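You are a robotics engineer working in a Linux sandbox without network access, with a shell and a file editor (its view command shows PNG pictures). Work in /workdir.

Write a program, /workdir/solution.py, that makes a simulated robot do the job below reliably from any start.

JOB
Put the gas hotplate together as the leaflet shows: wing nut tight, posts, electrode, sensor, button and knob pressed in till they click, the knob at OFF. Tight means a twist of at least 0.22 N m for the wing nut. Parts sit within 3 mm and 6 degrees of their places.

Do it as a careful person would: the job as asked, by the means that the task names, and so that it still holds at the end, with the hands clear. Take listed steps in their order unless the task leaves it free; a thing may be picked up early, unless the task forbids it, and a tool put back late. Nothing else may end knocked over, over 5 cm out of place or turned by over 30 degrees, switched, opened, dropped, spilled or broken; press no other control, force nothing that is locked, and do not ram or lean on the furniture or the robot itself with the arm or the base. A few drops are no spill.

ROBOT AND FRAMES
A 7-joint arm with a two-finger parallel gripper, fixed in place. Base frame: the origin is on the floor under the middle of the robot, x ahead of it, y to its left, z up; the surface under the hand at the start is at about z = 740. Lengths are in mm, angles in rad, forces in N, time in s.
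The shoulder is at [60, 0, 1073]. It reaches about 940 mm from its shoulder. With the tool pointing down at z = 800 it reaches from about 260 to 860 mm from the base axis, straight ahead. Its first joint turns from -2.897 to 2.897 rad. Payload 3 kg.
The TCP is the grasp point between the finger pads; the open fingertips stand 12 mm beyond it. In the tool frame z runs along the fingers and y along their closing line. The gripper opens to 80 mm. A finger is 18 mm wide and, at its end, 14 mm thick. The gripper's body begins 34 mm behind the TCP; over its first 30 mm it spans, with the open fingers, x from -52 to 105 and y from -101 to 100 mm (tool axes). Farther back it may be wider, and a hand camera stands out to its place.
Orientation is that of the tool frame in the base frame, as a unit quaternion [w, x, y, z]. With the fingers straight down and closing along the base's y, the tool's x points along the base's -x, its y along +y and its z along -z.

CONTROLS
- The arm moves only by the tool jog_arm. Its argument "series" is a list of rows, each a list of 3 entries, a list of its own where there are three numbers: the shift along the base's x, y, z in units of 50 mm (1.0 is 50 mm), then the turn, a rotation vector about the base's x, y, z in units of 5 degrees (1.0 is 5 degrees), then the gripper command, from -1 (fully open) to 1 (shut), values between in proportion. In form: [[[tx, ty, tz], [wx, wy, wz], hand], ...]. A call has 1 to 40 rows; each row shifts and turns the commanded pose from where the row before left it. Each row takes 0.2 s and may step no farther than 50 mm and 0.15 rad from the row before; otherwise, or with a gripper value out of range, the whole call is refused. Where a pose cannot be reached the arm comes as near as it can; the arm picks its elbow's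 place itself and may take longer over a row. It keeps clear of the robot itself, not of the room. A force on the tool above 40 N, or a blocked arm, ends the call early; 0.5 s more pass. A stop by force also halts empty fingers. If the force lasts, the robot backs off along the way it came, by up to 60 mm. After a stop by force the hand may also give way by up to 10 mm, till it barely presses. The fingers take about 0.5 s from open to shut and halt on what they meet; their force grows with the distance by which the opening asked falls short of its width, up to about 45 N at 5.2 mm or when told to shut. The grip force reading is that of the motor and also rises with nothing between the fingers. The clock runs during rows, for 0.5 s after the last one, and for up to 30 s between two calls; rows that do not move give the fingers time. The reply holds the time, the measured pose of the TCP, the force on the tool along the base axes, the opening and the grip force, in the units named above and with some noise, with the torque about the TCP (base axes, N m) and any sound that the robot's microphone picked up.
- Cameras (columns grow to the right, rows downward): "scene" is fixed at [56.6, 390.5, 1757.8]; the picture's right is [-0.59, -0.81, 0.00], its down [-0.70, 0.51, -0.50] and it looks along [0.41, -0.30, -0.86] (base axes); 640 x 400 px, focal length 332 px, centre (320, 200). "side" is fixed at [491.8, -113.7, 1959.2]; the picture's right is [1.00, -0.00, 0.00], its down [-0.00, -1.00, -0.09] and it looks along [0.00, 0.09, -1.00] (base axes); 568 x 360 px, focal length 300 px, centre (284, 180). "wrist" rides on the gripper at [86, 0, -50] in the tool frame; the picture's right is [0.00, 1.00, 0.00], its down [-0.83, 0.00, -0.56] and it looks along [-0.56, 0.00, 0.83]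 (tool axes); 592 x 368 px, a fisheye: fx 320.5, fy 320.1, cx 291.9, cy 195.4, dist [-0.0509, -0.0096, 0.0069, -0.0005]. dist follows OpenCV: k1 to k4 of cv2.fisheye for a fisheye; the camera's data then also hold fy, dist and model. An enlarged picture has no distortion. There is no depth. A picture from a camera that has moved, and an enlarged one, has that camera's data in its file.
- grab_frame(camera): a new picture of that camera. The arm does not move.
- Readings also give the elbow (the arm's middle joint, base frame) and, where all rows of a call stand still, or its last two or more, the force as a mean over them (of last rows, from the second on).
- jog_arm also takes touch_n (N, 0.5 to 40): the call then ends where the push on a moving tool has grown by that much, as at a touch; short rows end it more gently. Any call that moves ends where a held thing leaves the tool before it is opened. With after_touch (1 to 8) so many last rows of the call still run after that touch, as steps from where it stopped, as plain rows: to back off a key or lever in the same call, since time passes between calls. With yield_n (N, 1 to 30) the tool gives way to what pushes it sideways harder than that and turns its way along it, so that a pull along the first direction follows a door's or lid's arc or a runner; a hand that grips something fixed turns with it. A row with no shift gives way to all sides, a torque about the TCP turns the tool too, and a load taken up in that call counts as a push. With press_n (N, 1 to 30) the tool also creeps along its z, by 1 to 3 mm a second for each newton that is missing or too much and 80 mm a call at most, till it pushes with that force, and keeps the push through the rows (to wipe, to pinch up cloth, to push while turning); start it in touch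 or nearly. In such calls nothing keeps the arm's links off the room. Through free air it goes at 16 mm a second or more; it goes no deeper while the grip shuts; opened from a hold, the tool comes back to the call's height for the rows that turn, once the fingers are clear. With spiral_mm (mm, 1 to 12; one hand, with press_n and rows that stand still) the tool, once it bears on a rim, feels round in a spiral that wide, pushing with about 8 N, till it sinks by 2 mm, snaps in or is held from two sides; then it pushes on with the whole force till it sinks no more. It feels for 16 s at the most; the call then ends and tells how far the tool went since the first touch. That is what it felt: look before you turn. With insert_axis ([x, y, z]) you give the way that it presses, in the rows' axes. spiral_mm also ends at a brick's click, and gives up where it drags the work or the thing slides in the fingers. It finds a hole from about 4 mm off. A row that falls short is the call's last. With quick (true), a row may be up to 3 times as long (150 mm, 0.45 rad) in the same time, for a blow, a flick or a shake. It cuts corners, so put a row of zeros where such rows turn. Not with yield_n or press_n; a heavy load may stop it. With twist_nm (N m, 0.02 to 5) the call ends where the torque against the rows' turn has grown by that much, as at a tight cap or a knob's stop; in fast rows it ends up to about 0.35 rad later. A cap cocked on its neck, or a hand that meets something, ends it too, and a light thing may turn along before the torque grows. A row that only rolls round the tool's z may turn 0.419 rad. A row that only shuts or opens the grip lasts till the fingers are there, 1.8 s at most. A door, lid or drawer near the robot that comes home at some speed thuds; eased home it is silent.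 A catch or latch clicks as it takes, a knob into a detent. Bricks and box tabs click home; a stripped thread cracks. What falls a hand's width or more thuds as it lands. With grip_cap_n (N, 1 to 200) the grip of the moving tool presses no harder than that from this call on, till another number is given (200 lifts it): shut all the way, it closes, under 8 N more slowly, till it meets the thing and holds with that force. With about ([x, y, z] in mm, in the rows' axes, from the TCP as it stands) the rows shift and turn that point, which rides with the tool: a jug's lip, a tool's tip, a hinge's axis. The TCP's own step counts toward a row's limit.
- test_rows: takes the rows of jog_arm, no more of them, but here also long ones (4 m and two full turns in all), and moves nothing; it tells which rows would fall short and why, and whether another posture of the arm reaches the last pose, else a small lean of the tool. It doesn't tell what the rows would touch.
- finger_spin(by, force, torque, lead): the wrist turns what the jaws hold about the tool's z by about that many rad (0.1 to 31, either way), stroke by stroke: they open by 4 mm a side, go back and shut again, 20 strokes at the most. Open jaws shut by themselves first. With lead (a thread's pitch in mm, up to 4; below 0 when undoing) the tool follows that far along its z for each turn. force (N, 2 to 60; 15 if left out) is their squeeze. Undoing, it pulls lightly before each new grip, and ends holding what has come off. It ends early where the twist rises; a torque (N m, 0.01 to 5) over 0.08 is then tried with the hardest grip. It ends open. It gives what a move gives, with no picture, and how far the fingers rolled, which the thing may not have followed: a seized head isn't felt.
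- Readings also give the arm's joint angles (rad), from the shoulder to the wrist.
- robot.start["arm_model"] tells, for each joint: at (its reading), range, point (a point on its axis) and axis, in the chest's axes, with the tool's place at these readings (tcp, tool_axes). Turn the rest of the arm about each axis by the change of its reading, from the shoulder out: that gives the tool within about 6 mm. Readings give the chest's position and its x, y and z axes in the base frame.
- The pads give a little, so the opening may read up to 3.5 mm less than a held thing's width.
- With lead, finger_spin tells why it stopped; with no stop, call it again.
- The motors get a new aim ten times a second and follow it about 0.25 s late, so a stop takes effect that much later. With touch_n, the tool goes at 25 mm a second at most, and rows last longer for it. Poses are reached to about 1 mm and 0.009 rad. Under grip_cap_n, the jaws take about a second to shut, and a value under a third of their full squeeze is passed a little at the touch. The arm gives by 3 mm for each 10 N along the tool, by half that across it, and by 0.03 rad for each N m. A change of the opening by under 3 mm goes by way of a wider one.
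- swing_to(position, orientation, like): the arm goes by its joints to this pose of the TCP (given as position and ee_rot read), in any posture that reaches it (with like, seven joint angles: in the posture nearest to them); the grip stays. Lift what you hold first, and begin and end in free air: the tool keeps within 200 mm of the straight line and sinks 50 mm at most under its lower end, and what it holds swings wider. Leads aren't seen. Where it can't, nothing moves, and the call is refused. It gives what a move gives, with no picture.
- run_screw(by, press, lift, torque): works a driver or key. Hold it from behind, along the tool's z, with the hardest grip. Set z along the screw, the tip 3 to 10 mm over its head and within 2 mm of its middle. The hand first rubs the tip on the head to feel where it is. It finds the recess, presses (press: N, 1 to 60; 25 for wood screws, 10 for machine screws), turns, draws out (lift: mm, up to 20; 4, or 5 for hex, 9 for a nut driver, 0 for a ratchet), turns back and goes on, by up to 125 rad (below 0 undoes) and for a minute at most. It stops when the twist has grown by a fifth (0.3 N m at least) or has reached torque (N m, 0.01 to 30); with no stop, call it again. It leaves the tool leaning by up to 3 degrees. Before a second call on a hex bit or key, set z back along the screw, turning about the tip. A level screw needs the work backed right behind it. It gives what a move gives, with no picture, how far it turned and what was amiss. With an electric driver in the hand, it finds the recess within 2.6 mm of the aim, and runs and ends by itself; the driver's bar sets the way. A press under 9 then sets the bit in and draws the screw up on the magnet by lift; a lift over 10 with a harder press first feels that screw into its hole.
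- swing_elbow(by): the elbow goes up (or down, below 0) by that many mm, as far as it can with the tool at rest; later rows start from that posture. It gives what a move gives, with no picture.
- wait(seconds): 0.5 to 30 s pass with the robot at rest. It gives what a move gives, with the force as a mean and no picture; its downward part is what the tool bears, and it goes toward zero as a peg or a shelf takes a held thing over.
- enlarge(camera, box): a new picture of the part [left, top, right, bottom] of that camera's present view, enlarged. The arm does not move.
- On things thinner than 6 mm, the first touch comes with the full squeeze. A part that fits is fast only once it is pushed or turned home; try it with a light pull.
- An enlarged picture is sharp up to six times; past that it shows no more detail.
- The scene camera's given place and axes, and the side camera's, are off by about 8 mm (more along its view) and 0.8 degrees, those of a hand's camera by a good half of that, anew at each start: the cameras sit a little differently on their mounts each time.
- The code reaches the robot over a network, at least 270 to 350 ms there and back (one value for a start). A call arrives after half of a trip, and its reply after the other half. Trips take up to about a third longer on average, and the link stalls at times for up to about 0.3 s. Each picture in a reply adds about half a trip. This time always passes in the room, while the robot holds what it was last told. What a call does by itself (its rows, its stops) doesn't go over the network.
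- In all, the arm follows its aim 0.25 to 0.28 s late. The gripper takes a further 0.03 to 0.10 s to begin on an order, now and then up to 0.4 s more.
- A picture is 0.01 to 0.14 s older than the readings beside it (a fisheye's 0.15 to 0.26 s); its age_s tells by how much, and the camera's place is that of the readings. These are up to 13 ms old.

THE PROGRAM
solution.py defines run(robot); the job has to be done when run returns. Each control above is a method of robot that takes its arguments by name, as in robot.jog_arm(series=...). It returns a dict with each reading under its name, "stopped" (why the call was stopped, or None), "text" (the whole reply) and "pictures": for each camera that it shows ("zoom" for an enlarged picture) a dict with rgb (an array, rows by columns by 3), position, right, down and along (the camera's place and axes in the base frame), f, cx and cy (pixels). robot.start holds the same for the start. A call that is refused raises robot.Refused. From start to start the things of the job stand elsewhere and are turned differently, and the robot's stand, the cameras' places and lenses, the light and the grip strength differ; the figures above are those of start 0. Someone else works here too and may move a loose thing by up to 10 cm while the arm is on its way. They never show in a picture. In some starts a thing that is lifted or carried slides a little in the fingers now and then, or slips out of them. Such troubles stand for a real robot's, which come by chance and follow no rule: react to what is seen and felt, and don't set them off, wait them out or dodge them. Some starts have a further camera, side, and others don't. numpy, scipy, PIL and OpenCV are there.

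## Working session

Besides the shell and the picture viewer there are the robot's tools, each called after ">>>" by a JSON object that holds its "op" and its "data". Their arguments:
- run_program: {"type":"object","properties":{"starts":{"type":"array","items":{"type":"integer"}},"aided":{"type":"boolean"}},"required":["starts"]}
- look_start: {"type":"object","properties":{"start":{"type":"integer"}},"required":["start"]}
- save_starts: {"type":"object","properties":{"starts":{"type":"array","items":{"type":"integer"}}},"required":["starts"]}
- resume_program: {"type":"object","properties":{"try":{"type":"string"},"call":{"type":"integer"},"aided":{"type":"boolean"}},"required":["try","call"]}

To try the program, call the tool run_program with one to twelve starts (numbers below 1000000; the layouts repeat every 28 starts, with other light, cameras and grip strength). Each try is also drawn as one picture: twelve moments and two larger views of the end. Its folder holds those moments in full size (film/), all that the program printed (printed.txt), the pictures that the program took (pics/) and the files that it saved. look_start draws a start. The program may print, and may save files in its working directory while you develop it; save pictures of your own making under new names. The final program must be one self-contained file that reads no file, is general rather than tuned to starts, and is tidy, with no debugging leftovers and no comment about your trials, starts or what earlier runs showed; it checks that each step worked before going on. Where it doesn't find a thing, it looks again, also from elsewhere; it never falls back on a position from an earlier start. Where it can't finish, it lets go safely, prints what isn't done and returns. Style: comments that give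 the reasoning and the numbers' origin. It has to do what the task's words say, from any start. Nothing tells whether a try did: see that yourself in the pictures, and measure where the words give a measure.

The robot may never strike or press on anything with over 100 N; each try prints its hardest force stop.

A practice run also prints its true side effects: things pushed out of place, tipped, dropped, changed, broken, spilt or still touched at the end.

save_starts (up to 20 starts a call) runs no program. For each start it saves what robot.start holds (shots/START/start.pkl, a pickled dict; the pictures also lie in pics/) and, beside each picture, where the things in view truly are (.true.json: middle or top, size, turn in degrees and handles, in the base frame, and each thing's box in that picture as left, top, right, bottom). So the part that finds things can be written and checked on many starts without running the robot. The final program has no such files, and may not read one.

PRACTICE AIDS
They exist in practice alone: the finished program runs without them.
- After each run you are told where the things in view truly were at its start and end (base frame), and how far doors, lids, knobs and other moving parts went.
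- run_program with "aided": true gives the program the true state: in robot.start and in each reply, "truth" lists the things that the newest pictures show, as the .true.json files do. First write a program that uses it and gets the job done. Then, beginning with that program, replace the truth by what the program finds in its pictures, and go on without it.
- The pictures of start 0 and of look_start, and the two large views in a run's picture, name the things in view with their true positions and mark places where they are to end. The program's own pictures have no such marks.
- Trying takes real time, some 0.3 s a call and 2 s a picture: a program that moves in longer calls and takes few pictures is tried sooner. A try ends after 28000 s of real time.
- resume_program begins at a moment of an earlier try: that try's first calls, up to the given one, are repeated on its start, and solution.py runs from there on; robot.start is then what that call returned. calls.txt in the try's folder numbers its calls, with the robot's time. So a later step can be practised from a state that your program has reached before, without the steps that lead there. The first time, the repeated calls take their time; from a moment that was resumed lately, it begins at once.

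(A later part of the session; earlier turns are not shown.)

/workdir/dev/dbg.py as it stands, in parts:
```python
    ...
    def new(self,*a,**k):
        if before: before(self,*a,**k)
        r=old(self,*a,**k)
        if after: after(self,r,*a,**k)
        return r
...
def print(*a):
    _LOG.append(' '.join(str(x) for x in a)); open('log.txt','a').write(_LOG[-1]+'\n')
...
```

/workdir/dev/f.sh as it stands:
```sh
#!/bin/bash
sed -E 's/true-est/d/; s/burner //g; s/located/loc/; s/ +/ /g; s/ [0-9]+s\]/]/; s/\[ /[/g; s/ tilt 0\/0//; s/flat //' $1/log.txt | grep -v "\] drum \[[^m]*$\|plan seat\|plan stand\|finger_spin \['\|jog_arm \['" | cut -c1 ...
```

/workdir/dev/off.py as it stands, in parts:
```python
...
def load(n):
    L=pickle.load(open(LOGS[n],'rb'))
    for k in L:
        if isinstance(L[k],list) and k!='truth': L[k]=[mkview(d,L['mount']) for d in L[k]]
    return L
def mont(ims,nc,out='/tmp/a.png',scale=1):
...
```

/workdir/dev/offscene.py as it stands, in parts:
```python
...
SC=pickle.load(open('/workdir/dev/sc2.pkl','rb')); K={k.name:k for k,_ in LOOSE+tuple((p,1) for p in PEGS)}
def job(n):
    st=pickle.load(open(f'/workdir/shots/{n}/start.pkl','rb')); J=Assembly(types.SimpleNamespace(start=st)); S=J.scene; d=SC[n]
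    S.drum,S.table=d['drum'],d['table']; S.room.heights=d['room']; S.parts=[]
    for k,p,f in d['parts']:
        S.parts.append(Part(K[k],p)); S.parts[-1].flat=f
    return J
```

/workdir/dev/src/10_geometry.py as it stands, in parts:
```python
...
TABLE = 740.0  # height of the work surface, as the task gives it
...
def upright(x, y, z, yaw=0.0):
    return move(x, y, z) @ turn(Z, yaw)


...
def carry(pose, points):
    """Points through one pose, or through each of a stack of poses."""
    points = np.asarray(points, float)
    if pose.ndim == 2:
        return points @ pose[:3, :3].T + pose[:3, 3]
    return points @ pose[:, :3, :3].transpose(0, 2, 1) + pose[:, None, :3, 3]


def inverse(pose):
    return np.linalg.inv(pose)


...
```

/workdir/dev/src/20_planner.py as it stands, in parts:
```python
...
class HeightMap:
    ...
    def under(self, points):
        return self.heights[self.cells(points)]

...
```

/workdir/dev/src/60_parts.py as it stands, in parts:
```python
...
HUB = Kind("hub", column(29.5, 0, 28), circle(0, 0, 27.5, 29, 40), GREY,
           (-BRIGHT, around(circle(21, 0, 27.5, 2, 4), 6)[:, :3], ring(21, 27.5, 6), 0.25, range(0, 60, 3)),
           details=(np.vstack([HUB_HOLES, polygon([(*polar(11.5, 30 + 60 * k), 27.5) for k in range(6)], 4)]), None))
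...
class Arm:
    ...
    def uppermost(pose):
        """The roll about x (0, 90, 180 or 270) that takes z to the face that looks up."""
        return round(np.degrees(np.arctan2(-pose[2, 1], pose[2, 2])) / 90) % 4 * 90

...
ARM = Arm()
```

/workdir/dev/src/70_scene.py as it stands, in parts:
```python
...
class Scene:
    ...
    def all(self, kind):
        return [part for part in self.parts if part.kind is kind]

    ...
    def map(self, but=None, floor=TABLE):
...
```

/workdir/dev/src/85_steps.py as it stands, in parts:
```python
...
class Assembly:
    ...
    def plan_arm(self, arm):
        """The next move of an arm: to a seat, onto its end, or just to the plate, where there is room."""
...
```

View /workdir/start0/pics/000_scene.png

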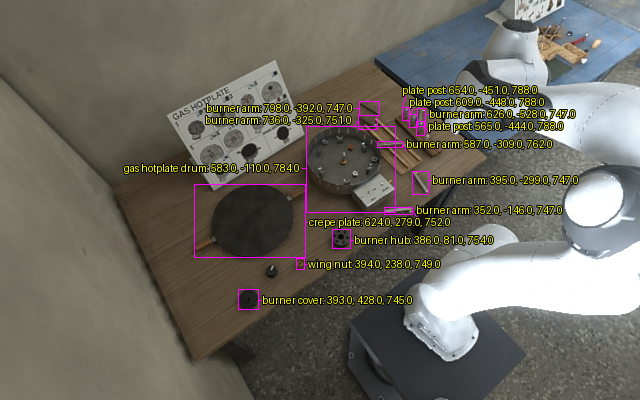

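```bash
cd /workdir; ls runs | tail -20; cat dev/off.py dev/offscene.py dev/xhead.py dev/pics.sh
```

```text
026_start0
027_start1
028_start0
029_start0
030_start0
030_start1
030_start2
030_start5
031_start10
031_start11
031_start3
031_start4
031_start5
031_start6
031_start7
031_start8
032_start0
032_start1
032_start12
032_start5
import glob,pickle,time,types,sys
from PIL import Image
exec(''.join(open(f).read() for f in sorted(glob.glob('/workdir/dev/src/*.py'))))
np.set_printoptions(precision=1,suppress=True,linewidth=200)
LOGS={int(f.split('start')[1].split('/')[0]):f for f in glob.glob('/workdir/runs/0[12][09]_start*/log.pkl')}
def mkview(d,mount): return View(d['picture'],mount,types.SimpleNamespace(pose=d['pose'],width=d['width']))
def load(n):
    L=pickle.load(open(LOGS[n],'rb'))
    for k in L:
        if isinstance(L[k],list) and k!='truth': L[k]=[mkview(d,L['mount']) for d in L[k]]
    return L
def mont(ims,nc,out='/tmp/a.png',scale=1):
    ims=[np.clip(i,0,255).astype(np.uint8) for i in ims]
    if scale!=1: ims=[cv2.resize(i,None,fx=scale,fy=scale,interpolation=cv2.INTER_AREA) for i in ims]
    h=max(i.shape[0] for i in ims); w=max(i.shape[1] for i in ims)
    W=np.zeros((h*((len(ims)+nc-1)//nc),w*nc,3),np.uint8)
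    for k,i in enumerate(ims):
        if i.ndim==2: i=np.dstack([i]*3)
        W[k//nc*h:k//nc*h+i.shape[0],k%nc*w:k%nc*w+i.shape[1]]=i
    Image.fromarray(W).save(out)
def draw(v,outline,pose,im=None,col=(255,0,255)):
    im=v.rgb.copy() if im is None else im
    for u in v.project(carry(pose,outline(carry(inverse(pose),v.pose[:3,3]))[:,:3])):
        if np.abs(u).max()<5000: cv2.circle(im,(int(round(u[0]*16)),int(round(u[1]*16))),14,col,-1,cv2.LINE_AA,4)
    return im
def fit_shape(inst,make,par,slack=FLAT,sigmas=(4,3,2,1.5,1,1,.7,.7),free=None,tint=None):
    """inst: list of [views,pose]; make(par)->outline"""
    par=dict(par); keys=free or list(par)
    for sg in sigmas:
        H=np.eye(len(keys))*.3; g=np.zeros(len(keys)); sup=[]
        for it in inst:
            it[1],s=fit(it[0],make(par),it[1],slack,(sg,sg),tint); sup.append(s)
            for v in it[0]:
                e=carry(inverse(it[1]),v.pose[:3,3]); m=make(par)(e); P=carry(it[1],m[:,:3])
                px,n,off,w,seen=v.edges(P,m[:,3:]@it[1][:3,:3].T,np.ceil(2.5*sg+1),tint); J=[]
                for k in keys:
                    m2=make({**par,k:par[k]+.01})(e)
                    J.append(((v.project(carry(it[1],m2[:,:3]))[seen]-px)*n).sum(1)*100 if len(m2)==len(m) else 0*n[:,0])
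                J=np.array(J).T; near=w*np.exp(-.5*(off/sg)**2); M=near.sum(1); t=(near*off).sum(1)/(M+1e-9); W=M/(M+.15)
                H+=(J.T*W)@J; g+=(J.T*W)@t
        for k,d in zip(keys,np.linalg.solve(H,g)): par[k]+=d
    print({k:round(float(x),2) for k,x in par.items()},np.round(sup,2).tolist()); return par
def close(L,name): return [(k,L[k],[t for t in L['truth'] if tuple(t['centre'])==k[2]][0]) for k in L if isinstance(k,tuple) and name in k[1]]

def tpose(t,z=None): return upright(*t['centre'][:2],TABLE if z is None else z,t['yaw'])
def ortho(views,frame,xs,ys,cell,z):
    x,y=np.meshgrid(np.arange(*xs,cell),np.arange(*ys,cell)); acc=0;ws=0
    for v in views:
        px=v.project(carry(frame,np.stack([x,y,0*x+z],-1))); c=v.sample(v.rgb,px).astype(float); s=v.sample(v.open,px)>0; e=carry(inverse(frame),v.pose[:3,3])
        w=s*np.exp(-np.hypot(x-e[0],y-e[1])/15); acc=acc+c*w[...,None]; ws=ws+w
    return (acc/(ws[...,None]+1e-30))[::-1]
exec(open('/workdir/dev/off.py').read())
SC=pickle.load(open('/workdir/dev/sc2.pkl','rb')); K={k.name:k for k,_ in LOOSE+tuple((p,1) for p in PEGS)}
def job(n):
    st=pickle.load(open(f'/workdir/shots/{n}/start.pkl','rb')); J=Assembly(types.SimpleNamespace(start=st)); S=J.scene; d=SC[n]
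    S.drum,S.table=d['drum'],d['table']; S.room.heights=d['room']; S.parts=[]
    for k,p,f in d['parts']:
        S.parts.append(Part(K[k],p)); S.parts[-1].flat=f
    return J


np.set_printoptions(precision=1,suppress=True,linewidth=200)
def truth(robot,name,near,camera='wrist'):
    T=[t for t in robot.grab_frame(camera=camera)['truth'] if name in t['name']]
    return min(T,key=lambda t:length(np.array(t['centre'][:2])-near[:2])) if T else None
def goto(hand,pose,h=1000):
    w=HeightMap(); w.heights[:]=TABLE; w.add(carry(upright(621.4,-110.2,TABLE,-0.4),DRUM_SOLID))
    q,c=hand.kin.postures(pose[None]); hand.travel(w,pose,q[0])
#!/bin/bash
# montage of the last run's own pictures: pics.sh ncols scale [first count]
d=$(ls -d /workdir/runs/* | tail -1); F=($(ls $d/pics/*.png | grep -v '/000_')); echo $d ${#F[@]}
python3 - $1 $2 ${F[@]:${3:-0}:${4:-100}} <<'PY'
import sys
from PIL import Image
nc=int(sys.argv[1]); s=float(sys.argv[2]); ims=[Image.open(f).convert('RGB') for f in sys.argv[3:]]
ims=[i.resize((int(i.width*s),int(i.height*s)),Image.LANCZOS) for i in ims]
w=max(i.width for i in ims); h=max(i.height for i in ims)
W=Image.new('RGB',(w*nc,h*((len(ims)+nc-1)//nc)))
for k,i in enumerate(ims): W.paste(i,((k%nc)*w,(k//nc)*h))
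W.save('/tmp/a.png')
PY
```

```bash
cd /workdir; grep -h -A1 DROP runs/03[0-2]_*/log.txt runs/03[0-2]_*/printed.txt 2>/dev/null | cut -c1-160; for d in runs/031_* runs/032_*; do echo $d $(grep -c "grasp" $d/log.txt) grasps $(grep -c "slipped" $d/log.txt) slips; done; dev/f.sh runs/032_start12 | head -90
```

```text
   [114 270s] DROP burner arm hand [ 28. 117. 133.] from [-117. -134.   21.]
   [116 270s]   now [(array([67., 40., 29.]), 90), (array([ -88., -260.,   22.]), 0)]
--
   [44 119s] DROP hub hand [-192.  234.   56.] from [-192.  233.   31.]
   [46 119s]   now [(array([-191.,  233.,   14.]), 0)]
--
   [123 339s] DROP burner arm hand [ 13. 368. 125.] from [-210. -243.   17.]
   [125 339s]   now [(array([  12., -204.,   21.]), 13), (array([  7., 371.,  62.]), 90)]
--
   [161 410s] DROP burner arm hand [ -38. -229.  122.] from [ -39. -231.   36.]
   [163 410s]   now [(array([ -34., -232.,   22.]), 0), (array([  5., 371.,  62.]), 90), (array([  12., -204.,   21.]), 13)]
--
   [218 499s] DROP burner arm hand [ 10. 409.  44.] from [  27. -428.   19.]
   [220 499s]   now [(array([-13., 401.,  21.]), 90)]
--
   [151 323s] DROP post hand [  36. -341.  100.] from [  36. -341.   77.]
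   [153 323s]   now [(array([  35., -341.,   48.]), 1), (array([  35., -342.,   48.]), 0)]
--
   [572 1445s] DROP plate hand [ -7. 210.  44.] from [ -7. 209.  17.]
   [574 1445s]   now [(array([ -0., 389.,  12.]), 0)]
--
   [44 114s] DROP hub hand [-192.  234.   57.] from [-192.  234.   31.]
   [46 114s]   now [(array([-192.,  233.,   14.]), 0)]
runs/031_start10 15 grasps 1 slips
runs/031_start11 16 grasps 0 slips
runs/031_start3 15 grasps 0 slips
runs/031_start4 17 grasps 0 slips
runs/031_start5 12 grasps 3 slips
runs/031_start6 17 grasps 0 slips
runs/031_start7 16 grasps 0 slips
runs/031_start8 20 grasps 1 slips
runs/032_start0 17 grasps 2 slips
runs/032_start1 16 grasps 0 slips
runs/032_start12 15 grasps 0 slips
runs/032_start5 36 grasps 1 slips
 [17] drum [632.6 105.8 739.2] 0.34 mount [-0.1 0.4 0.2] [-0.3 -0.2 -0.2] table [53. 111.6 0.7] 0.69
 [37] stock flet[176 314] late[8 391] rack[12 -340] nsor[-78 -347] rode[-33 -344] post[12 -340] post[57 -337] 
survey: done
 [39] loc hub [-186. 231. 28.] d [0.5 -0.7 -0. ] yaw -94.0/25
 [39] grasp hub cost 4.4 tilt 0 open 80 
 [44] held w 58.4
 [49] in hand d [-0.1 0.2 -0.1] yaw -149.0/-30 w 58.4
 [50] lower 4.0 N gap 0.2 [0.1 0.7 -0.9] w 58.4
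hub: done
 [55] loc electrode [-33. -342. 46.] d [-0.4 -0.4 0.5] yaw -85.0/0
 [55] grasp electrode cost 2.2 tilt 10 open 38 
electrode: the electrode has been moved
 [63] loc electrode [-34. -342. 46.] d [0.2 -0.2 0.5] yaw -85.0/0
 [63] grasp electrode cost 2.1 tilt 10 open 38 
 [68] held w 11.9
 [74] in hand d [0.1 0.2 0.5] yaw -24.0/60 w 12.0
 [75] heard: snap
 [75] lower 5.0 N gap 1.2 [-0.9 -2.6 -1.1] w 11.9
electrode: done
 [81] loc sensor [-78. -346. 41.] d [-0.2 -0.5 0. ] yaw -85.0/0
 [81] grasp sensor cost 0.3 tilt 0 open 37 
 [86] held w 11.1
 [92] in hand d [-0.1 -0.4 -0.3] yaw -55.0/30 w 11.1
 [93] heard: snap
 [93] lower 5.0 N gap 0.6 [0.3 0.8 0.8] w 11.1
sensor: done
 [99] loc post [11. -339. 86.] d [0.3 -0.1 -0. ] yaw -85.0/0
 [99] grasp post cost 2.1 tilt 10 open 25 
 [104] held w 15.5
 [110] in hand d [-0.5 -0.4 0.6] yaw 35.0/120 w 15.5
 [111] heard: snap
 [111] lower 5.0 N gap 0.7 [-1.3 0.1 -1.7] w 15.5
post: done
 [117] loc post [56. -335. 86.] d [0.2 -0.2 -0. ] yaw -85.0/0
 [117] grasp post cost 2.0 tilt 10 open 42 
 [122] held w 15.4
 [128] in hand d [-0.4 -0.7 0.1] yaw -85.0/0 w 15.4
 [129] heard: snap
 [129] lower 5.0 N gap 0.5 [0.3 -0.5 0.6] w 15.4
post: done
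 [135] loc post [101. -331. 86.] d [-0.7 0.1 -0. ] yaw -85.0/0
 [135] grasp post cost 2.4 tilt 0 open 42 
 [140] held w 15.5
 [146] in hand d [0.6 -0.6 -0.7] yaw -25.0/60 w 15.5
 [147] lower 5.0 N gap 9.9 [-0.2 -0.4 0. ] w 15.5
 [148] heard: snap
 [148] jog_arm STOPPED stopped in row 7: it sank and bears again, or is held from two sides; the commanded pos
 [148] spiral gap 1.1
post: done
 [154] loc button [-246. 96. 11.] no truth
 [154] grasp button cost 3.7 tilt 10 open 44 
 [159] held w 18.0
 [164] in hand no truth w 18.0
 [165] lower 5.0 N gap 6.8 [-0.8 -1.6 1.5] w 18.0
 [166] lower 8.0 N gap 6.3 [-2. -3.4 2.8] w 18.0
 [167] lower 10.0 N gap 0.4 [-1.3 -3. 3. ] w 18.0
 [168] heard: snap
button: done
 [173] loc knob [-260. 485. 19.] no truth
 [173] grasp knob cost 1.5 tilt 0 open 56 
knob: the fingers missed the knob
 [184] loc knob [-260. 485. 19.] no truth
 [184] grasp knob cost 1.5 tilt 0 open 56 
knob: the fingers missed the knob
 [195] loc knob [-260. 485. 19.] no truth
 [195] grasp knob cost 1.5 tilt 0 open 56 
knob: the fingers missed the knob
 [206] loc knob [-260. 486. 19.] no truth
 [206] grasp knob cost 1.5 tilt 0 open 56 
knob: the fingers missed the knob
 [217] loc knob [-259. 486. 19.] no truth
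 [217] grasp knob cost 1.5 tilt 0 open 56 
knob: the fingers missed the knob
 [228] loc knob [-259. 486. 19.] no truth
 [228] grasp knob cost 1.5 tilt 0 open 56 
knob: the fingers missed the knob
!!! GAVE UP knob
 [239] loc plate [9. 391. 11.] d [-0. 0.3 0. ] yaw -94.0/86
 [239] grasp plate cost 0.0 tilt 30 open 51 
 [244] held w 22.2
 [247] plate d [0.3 0.3 -0.1] yaw -94.0/-94 [0.8 0.1 -0.3] [0.03, -0.04, 0.02] w 22.2 [([594.0, 105.0, 784.0],
 [250] plate d [-0.2 -0.1 0.4] yaw -94.0/-94 tilt 5/5 [0.9 1.4 -6. ] [0.02, 0.02, -0.12] w 22.2 [([594.0, 105.
 [253] plate d [0.5 0.4 0.7] yaw -94.0/-94 tilt 14/14 [-0.5 0.3 -6.3] [-0.06, -0.1, -0.05] w 22.2 [([594.0, 10
 [256] plate d [-0.2 0.8 0.5] yaw -92.0/-92 tilt 21/21 [0.2 -1.1 -3.4] [0.2, -0.03, 0.07] w 22.2 [([594.0, 105
 [259] plate d [-0.1 0.6 0.8] yaw -90.0/-90 tilt 28/28 [-0.7 0. -5.2] [0.16, -0.01, -0.02] w 22.2 [([594.0, 10
 [262] plate d [-0. 1.2 1.5] yaw -90.0/-90 tilt 36/36 [-1.6 0.4 -6.1] [0.15, 0.11, 0.17] w 22.2 [([594.0, 105.
 [265] plate d [-0.3 1.3 0.9] yaw -90.0/-90 tilt 35/36 [-0.5 0.7 -6.2] [0.1, 0.0, 0.0] w 22.2 [([594.0, 105.0,
 [268] plate d [-0.4 -0.6 -1.5] yaw -90.0/-90 tilt 31/30 [0.6 3.1 -5.5] [-0.3, 0.35, -0.13] w 22.2 [([594.0, 1
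 [271] plate d [-0.1 0.4 -1.5] yaw -90.0/-90 tilt 24/23 [0.2 2.3 -3.5] [-0.07, 0.41, -0.22] w 22.2 [([594.0, 1
 [274] plate d [0.7 -0. -1.3] yaw -90.0/-90 tilt 17/16 [0.6 2.7 -3.6] [-0.22, 0.42, -0.06] w 22.2 [([594.0, 10
```

```bash
cd /workdir; python3 - <<'E'
import json,glob
seen={}
for f in glob.glob('shots/0/pics/*.true.json')+glob.glob('shots/0/*.true.json'):
    d=json.load(open(f))
    for t in (d if isinstance(d,list) else d.get('things',d)):
        seen.setdefault(t['name'],t)
for k,t in seen.items(): print({a:b for a,b in t.items() if a!='box'})
E
ls runs/032_start12/pics | wc -l; ls runs/032_start12/pics | sed -n 60,130p | tr '\n' ' '; du -sh runs; df -h /workdir | tail -1
```

```text
{'name': 'gas hotplate drum', 'centre': [583.0, -110.0, 784.0], 'size': [270.0, 347.0, 88.0], 'yaw': -91.0, 'tilt': 0, 'foot_top_z': [740.0, 828.0]}
{'name': 'burner hub', 'centre': [386.0, 81.0, 754.0], 'size': [59.0, 59.0, 28.0], 'yaw': -75.0, 'tilt': 0, 'foot_top_z': [740.0, 768.0]}
{'name': 'burner arm', 'centre': [395.0, -299.0, 747.0], 'size': [98.0, 14.0, 23.0], 'yaw': 166.0, 'tilt': 90, 'foot_top_z': [740.0, 754.0]}
{'name': 'burner cover', 'centre': [393.0, 428.0, 745.0], 'size': [58.0, 58.0, 11.0], 'yaw': -42.0, 'tilt': 0, 'foot_top_z': [740.0, 751.0]}
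{'name': 'crepe plate', 'centre': [624.0, 279.0, 752.0], 'size': [416.0, 280.0, 24.0], 'yaw': -93.0, 'tilt': 0, 'foot_top_z': [740.0, 764.0]}
{'name': 'wing nut', 'centre': [394.0, 238.0, 749.0], 'size': [40.0, 18.0, 19.0], 'yaw': -71.0, 'tilt': 0, 'foot_top_z': [740.0, 759.0]}
{'name': 'plate post', 'centre': [565.0, -444.0, 788.0], 'size': [16.0, 16.0, 76.0], 'yaw': -94.0, 'tilt': 0, 'foot_top_z': [750.0, 826.0]}
{'name': 'spark electrode', 'centre': [520.0, -441.0, 776.0], 'size': [13.0, 13.0, 55.0], 'yaw': -94.0, 'tilt': 0, 'foot_top_z': [748.0, 803.0]}
{'name': 'flame sensor', 'centre': [475.0, -438.0, 776.0], 'size': [12.0, 12.0, 56.0], 'yaw': -94.0, 'tilt': 0, 'foot_top_z': [748.0, 804.0]}
184
100_zoom.png 103_zoom.json 103_zoom.png 112_wrist.json 112_wrist.png 118_zoom.json 118_zoom.png 121_zoom.json 121_zoom.png 124_zoom.json 124_zoom.png 133_wrist.json 133_wrist.png 139_zoom.json 139_zoom.png 141_zoom.json 141_zoom.png 145_zoom.json 145_zoom.png 154_wrist.json 154_wrist.png 159_zoom.json 159_zoom.png 162_zoom.json 162_zoom.png 165_zoom.json 165_zoom.png 174_wrist.json 174_wrist.png 181_zoom.json 181_zoom.png 183_zoom.json 183_zoom.png 186_zoom.json 186_zoom.png 194_wrist.json 194_wrist.png 201_zoom.json 201_zoom.png 204_zoom.json 204_zoom.png 207_zoom.json 207_zoom.png 216_zoom.json 216_zoom.png 219_zoom.json 219_zoom.png 228_zoom.json 228_zoom.png 231_zoom.json 231_zoom.png 240_zoom.json 240_zoom.png 243_zoom.json 243_zoom.png 251_zoom.json 251_zoom.png 255_zoom.json 255_zoom.png 263_zoom.json 263_zoom.png 266_zoom.json 266_zoom.png 275_zoom.json 275_zoom.png 278_zoom.json 278_zoom.png 283_wrist.json 283_wrist.png 284_scene.json 284_scene.png 1.4G	runs
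/dev/vda        252G  2.9G   79G   4% /
```

```bash
cd /workdir; python3 - <<'E'
from PIL import Image
import glob
F=sorted(glob.glob('runs/032_start12/pics/*_zoom.png'))
n=[f for f in F if any(f.split('/')[-1].startswith(k) for k in ('057','059','060','061','062','063','064','065','066','067','068','069','07','08','09','100','103','118','121','181','183','186','204','207'))]
print([f.split('/')[-1][:3] for f in n])
ims=[Image.open(f).convert('RGB').resize((296,296),Image.LANCZOS) for f in n[:20]]
W=Image.new('RGB',(296*5,296*((len(ims)+4)//5)))
for k,i in enumerate(ims): W.paste(i,((k%5)*296,(k//5)*296))
W.save('/tmp/a.png')
E
```

```text
['069', '073', '078', '097', '100', '103', '118', '121', '181', '183', '186', '204', '207']
```

View /tmp/a.png

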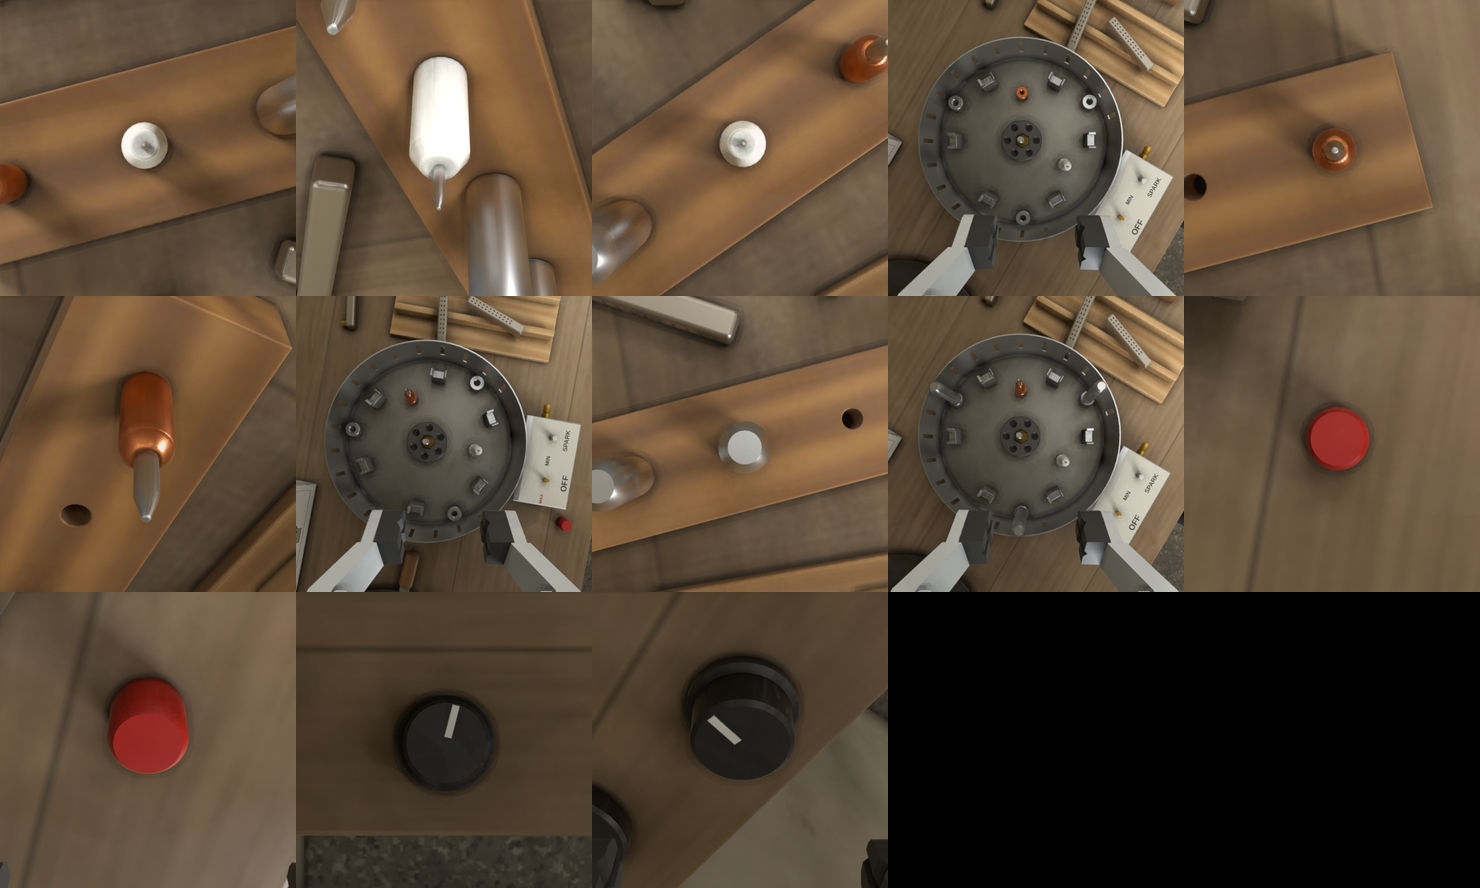

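```bash
cd /workdir; for d in runs/032_start{0,1,5}; do echo $d; dev/f.sh $d 150| grep -A7 "grasp knob" | grep -v "loc knob\|^--" | head -24; done; grep -h "width" runs/032_start12/calls.txt | head -3; sed -n 176,184p runs/032_start12/calls.txt | cut -c1-200
```

```text
runs/032_start0
 [497] grasp knob cost 2.7 tilt 10 open 56 
knob: the fingers missed the knob
 [508] grasp knob cost 2.4 tilt 10 open 56 
knob: the fingers missed the knob
 [519] grasp knob cost 2.4 tilt 10 open 56 
knob: the fingers missed the knob
 [530] grasp knob cost 2.4 tilt 10 open 56 
knob: the fingers missed the knob
 [541] grasp knob cost 2.4 tilt 10 open 56 
knob: the fingers missed the knob
 [552] grasp knob cost 2.4 tilt 10 open 56 
knob: the fingers missed the knob
!!! GAVE UP knob
 [563] loc plate [-0. 388. 10.] d [0. 0.6 -0. ] yaw -93.0/88
 [563] grasp plate cost 0.0 tilt 30 open 51 
 [568] held w 22.4
 [571] plate d [0.1 0.6 -0. ] yaw -93.0/-93 [-0.8 1.6 1.9] [-0.02, 0.32, -0.05] w 22.4 [([583.0, -110.0, 784.0], -91.0, 0)]
plate: the part slipped out of the fingers
runs/032_start1
 [173] grasp knob cost 3.3 tilt 10 open 56 
knob: the fingers missed the knob
 [184] grasp knob cost 3.3 tilt 10 open 56 
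knob: the fingers missed the knob
 [195] grasp knob cost 3.3 tilt 10 open 56 
knob: the fingers missed the knob
 [206] grasp knob cost 3.3 tilt 10 open 56 
knob: the fingers missed the knob
 [217] grasp knob cost 3.3 tilt 10 open 56 
knob: the fingers missed the knob
 [228] grasp knob cost 3.3 tilt 10 open 56 
knob: the fingers missed the knob
!!! GAVE UP knob
 [239] loc plate [18. 380. 10.] d [0.2 -0.4 -0. ] yaw -142.0/40
 [239] grasp plate cost 0.0 tilt 30 open 51 
 [244] held w 22.4
 [247] plate d [0.4 -1.5 0.2] yaw -141.0/-140 [0.5 0.8 0. ] [0.0, -0.05, -0.16] w 22.4 [([485.0, -259.0, 784.0], -135.0, 0)]
 [250] plate d [0.6 -0.5 0.3] yaw -141.0/-140 tilt 5/5 [0.6 -1.2 -4.6] [0.0, -0.1, -0.18] w 21.8 [([485.0, -259.0, 784.0], -135.0, 0)]
runs/032_start5
 [233] grasp knob cost 0.6 tilt 0 open 56 
 [238] jog_arm STOPPED stopped in row 2: the force on the tool passed its limit at 40 N (the readings are from after the stop); the commanded pose is 
knob: the fingers missed the knob
 [244] grasp knob cost 0.5 tilt 0 open 56 
 [249] jog_arm STOPPED stopped in row 1: the force on the tool passed its limit at 40 N (the readings are from after the stop); the commanded pose is 
 [249] held w 31.4
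 [254] in hand no truth w 31.4
 [255] lower 5.0 N gap 14.8 [0. 0.4 1.5] w 31.4
 [256] heard: snap
 [256] jog_arm STOPPED stopped in row 7: it sank and bears again, or is held from two sides; the commanded pose is now the measured one
 [256] spiral gap 4.6
176 362.0 s enlarge
177 365.2 s jog_arm
178 366.7 s jog_arm
179 367.8 s jog_arm
180 369.3 s jog_arm
181 370.7 s jog_arm
182 372.6 s jog_arm
183 375.2 s swing_to
184 375.6 s enlarge
```

```bash
cd /workdir; cat > /tmp/t.py <<'E'
exec(open('/workdir/dev/offscene.py').read())
ims=[]
for n in SC:
    J=job(n); S=J.scene
    hub=S.all(HUB)[0]; hub.pose=S.drum@upright(0,0,22,30); hub.fitted=True
    out=[]
    for a in S.all(ARM):
        t=time.time(); p,T,w=J.plan_arm(a)
        out.append('%s r%d %s %s'%(carry(inverse(S.drum),a.centre).round().astype(int),ARM.uppermost(a.pose),p,'%.1f%s'%(T.cost,'A'*T.askew) if T else None))
    print(n,' | '.join(out))
    W=S.map(); x,y=np.meshgrid(np.arange(-300,300,2.),np.arange(-520,0,2.))
    h=W.under(carry(S.drum,np.stack([x,y,0*x],-1).reshape(-1,3))).reshape(x.shape)-TABLE
    ims.append(np.clip(np.sqrt(np.clip(h,0,90))*26,0,255)[::-1])
mont(ims,4)
E
time python3 /tmp/t.py
```

```text
0 [-225 -185    7] r270 stand 2.9 | [ -33 -199   28] r0 seat 0.7 | [  11 -414    7] r270 bed 7.9 | [-266  -39    7] r270 stand 6.1 | [ 116 -213   17] r180 bed 7.3 | [ 170 -278    7] r180 stand 4.9
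1 [ 174 -188    7] r270 stand 3.7 | [  91 -246   29] r0 seat 0.4 | [  47 -245   29] r0 seat 0.3 | [ -41 -267   28] r0 seat 0.4 | [-123 -208   25] r0 seat 1.4 | [ 181 -357    9] r270 stand 4.8
2 [-203 -311    7] r270 stand 3.6 | [ -52 -267   27] r0 seat 1.9 | [ 170 -248    6] r90 stand 8.8 | [ 105 -259   28] r180 bed 5.6 | [-211 -179    7] r270 stand 4.1 | [ -68 -184   17] r0 bed 10.7A
3 [175  39   6] r270 bed 17.1A | [ -93 -425    8] r270 stand 4.9 | [ 169 -215    7] r270 stand 2.1 | [-207 -310    8] r270 stand 2.3 | [-225 -198    8] r270 stand 4.1 | [  34 -210   29] r0 seat 0.8
5 [ -82 -229   28] r0 seat 0.6 | [ 158 -280    6] r270 bed 11.0A | [ -38 -231   27] r0 seat 0.6 | [ 151 -203   11] r270 bed 8.7 | [-202 -253    7] r180 stand 3.4 | [  13 -202   28] r180 bed 6.2
7 [-217 -202    7] r270 stand 3.0 | [  22 -270   28] r0 seat 2.3 | [ 167 -110    7] r270 bed 19.0A | [-182 -376    7] r270 stand 3.1 | [  85 -152    8] r270 bed 17.3A | [-185 -280    7] r270 stand 2.2
9 [-104 -234   15] r270 bed 20.6A | [  80 -425    6] r270 bed 17.9A | [-252    2    7] r270 bed 11.1A | [  57 -189   16] r0 bed 17.0A | [ 161 -279    5] r270 bed 17.6A | [-232 -283    7] r270 stand 3.1
10 [  33 -408    9] r270 bed 14.5A | [ -90 -249   27] r0 seat 0.5 | [-180 -243    7] r270 bed 7.5A | [ 148 -282    8] r180 bed 7.9 | [ 124 -181   14] r90 bed 7.9 | [-102 -134    6] r180 bed 14.2A
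real	3m14.903s
user	3m29.264s
sys	0m9.313s
```

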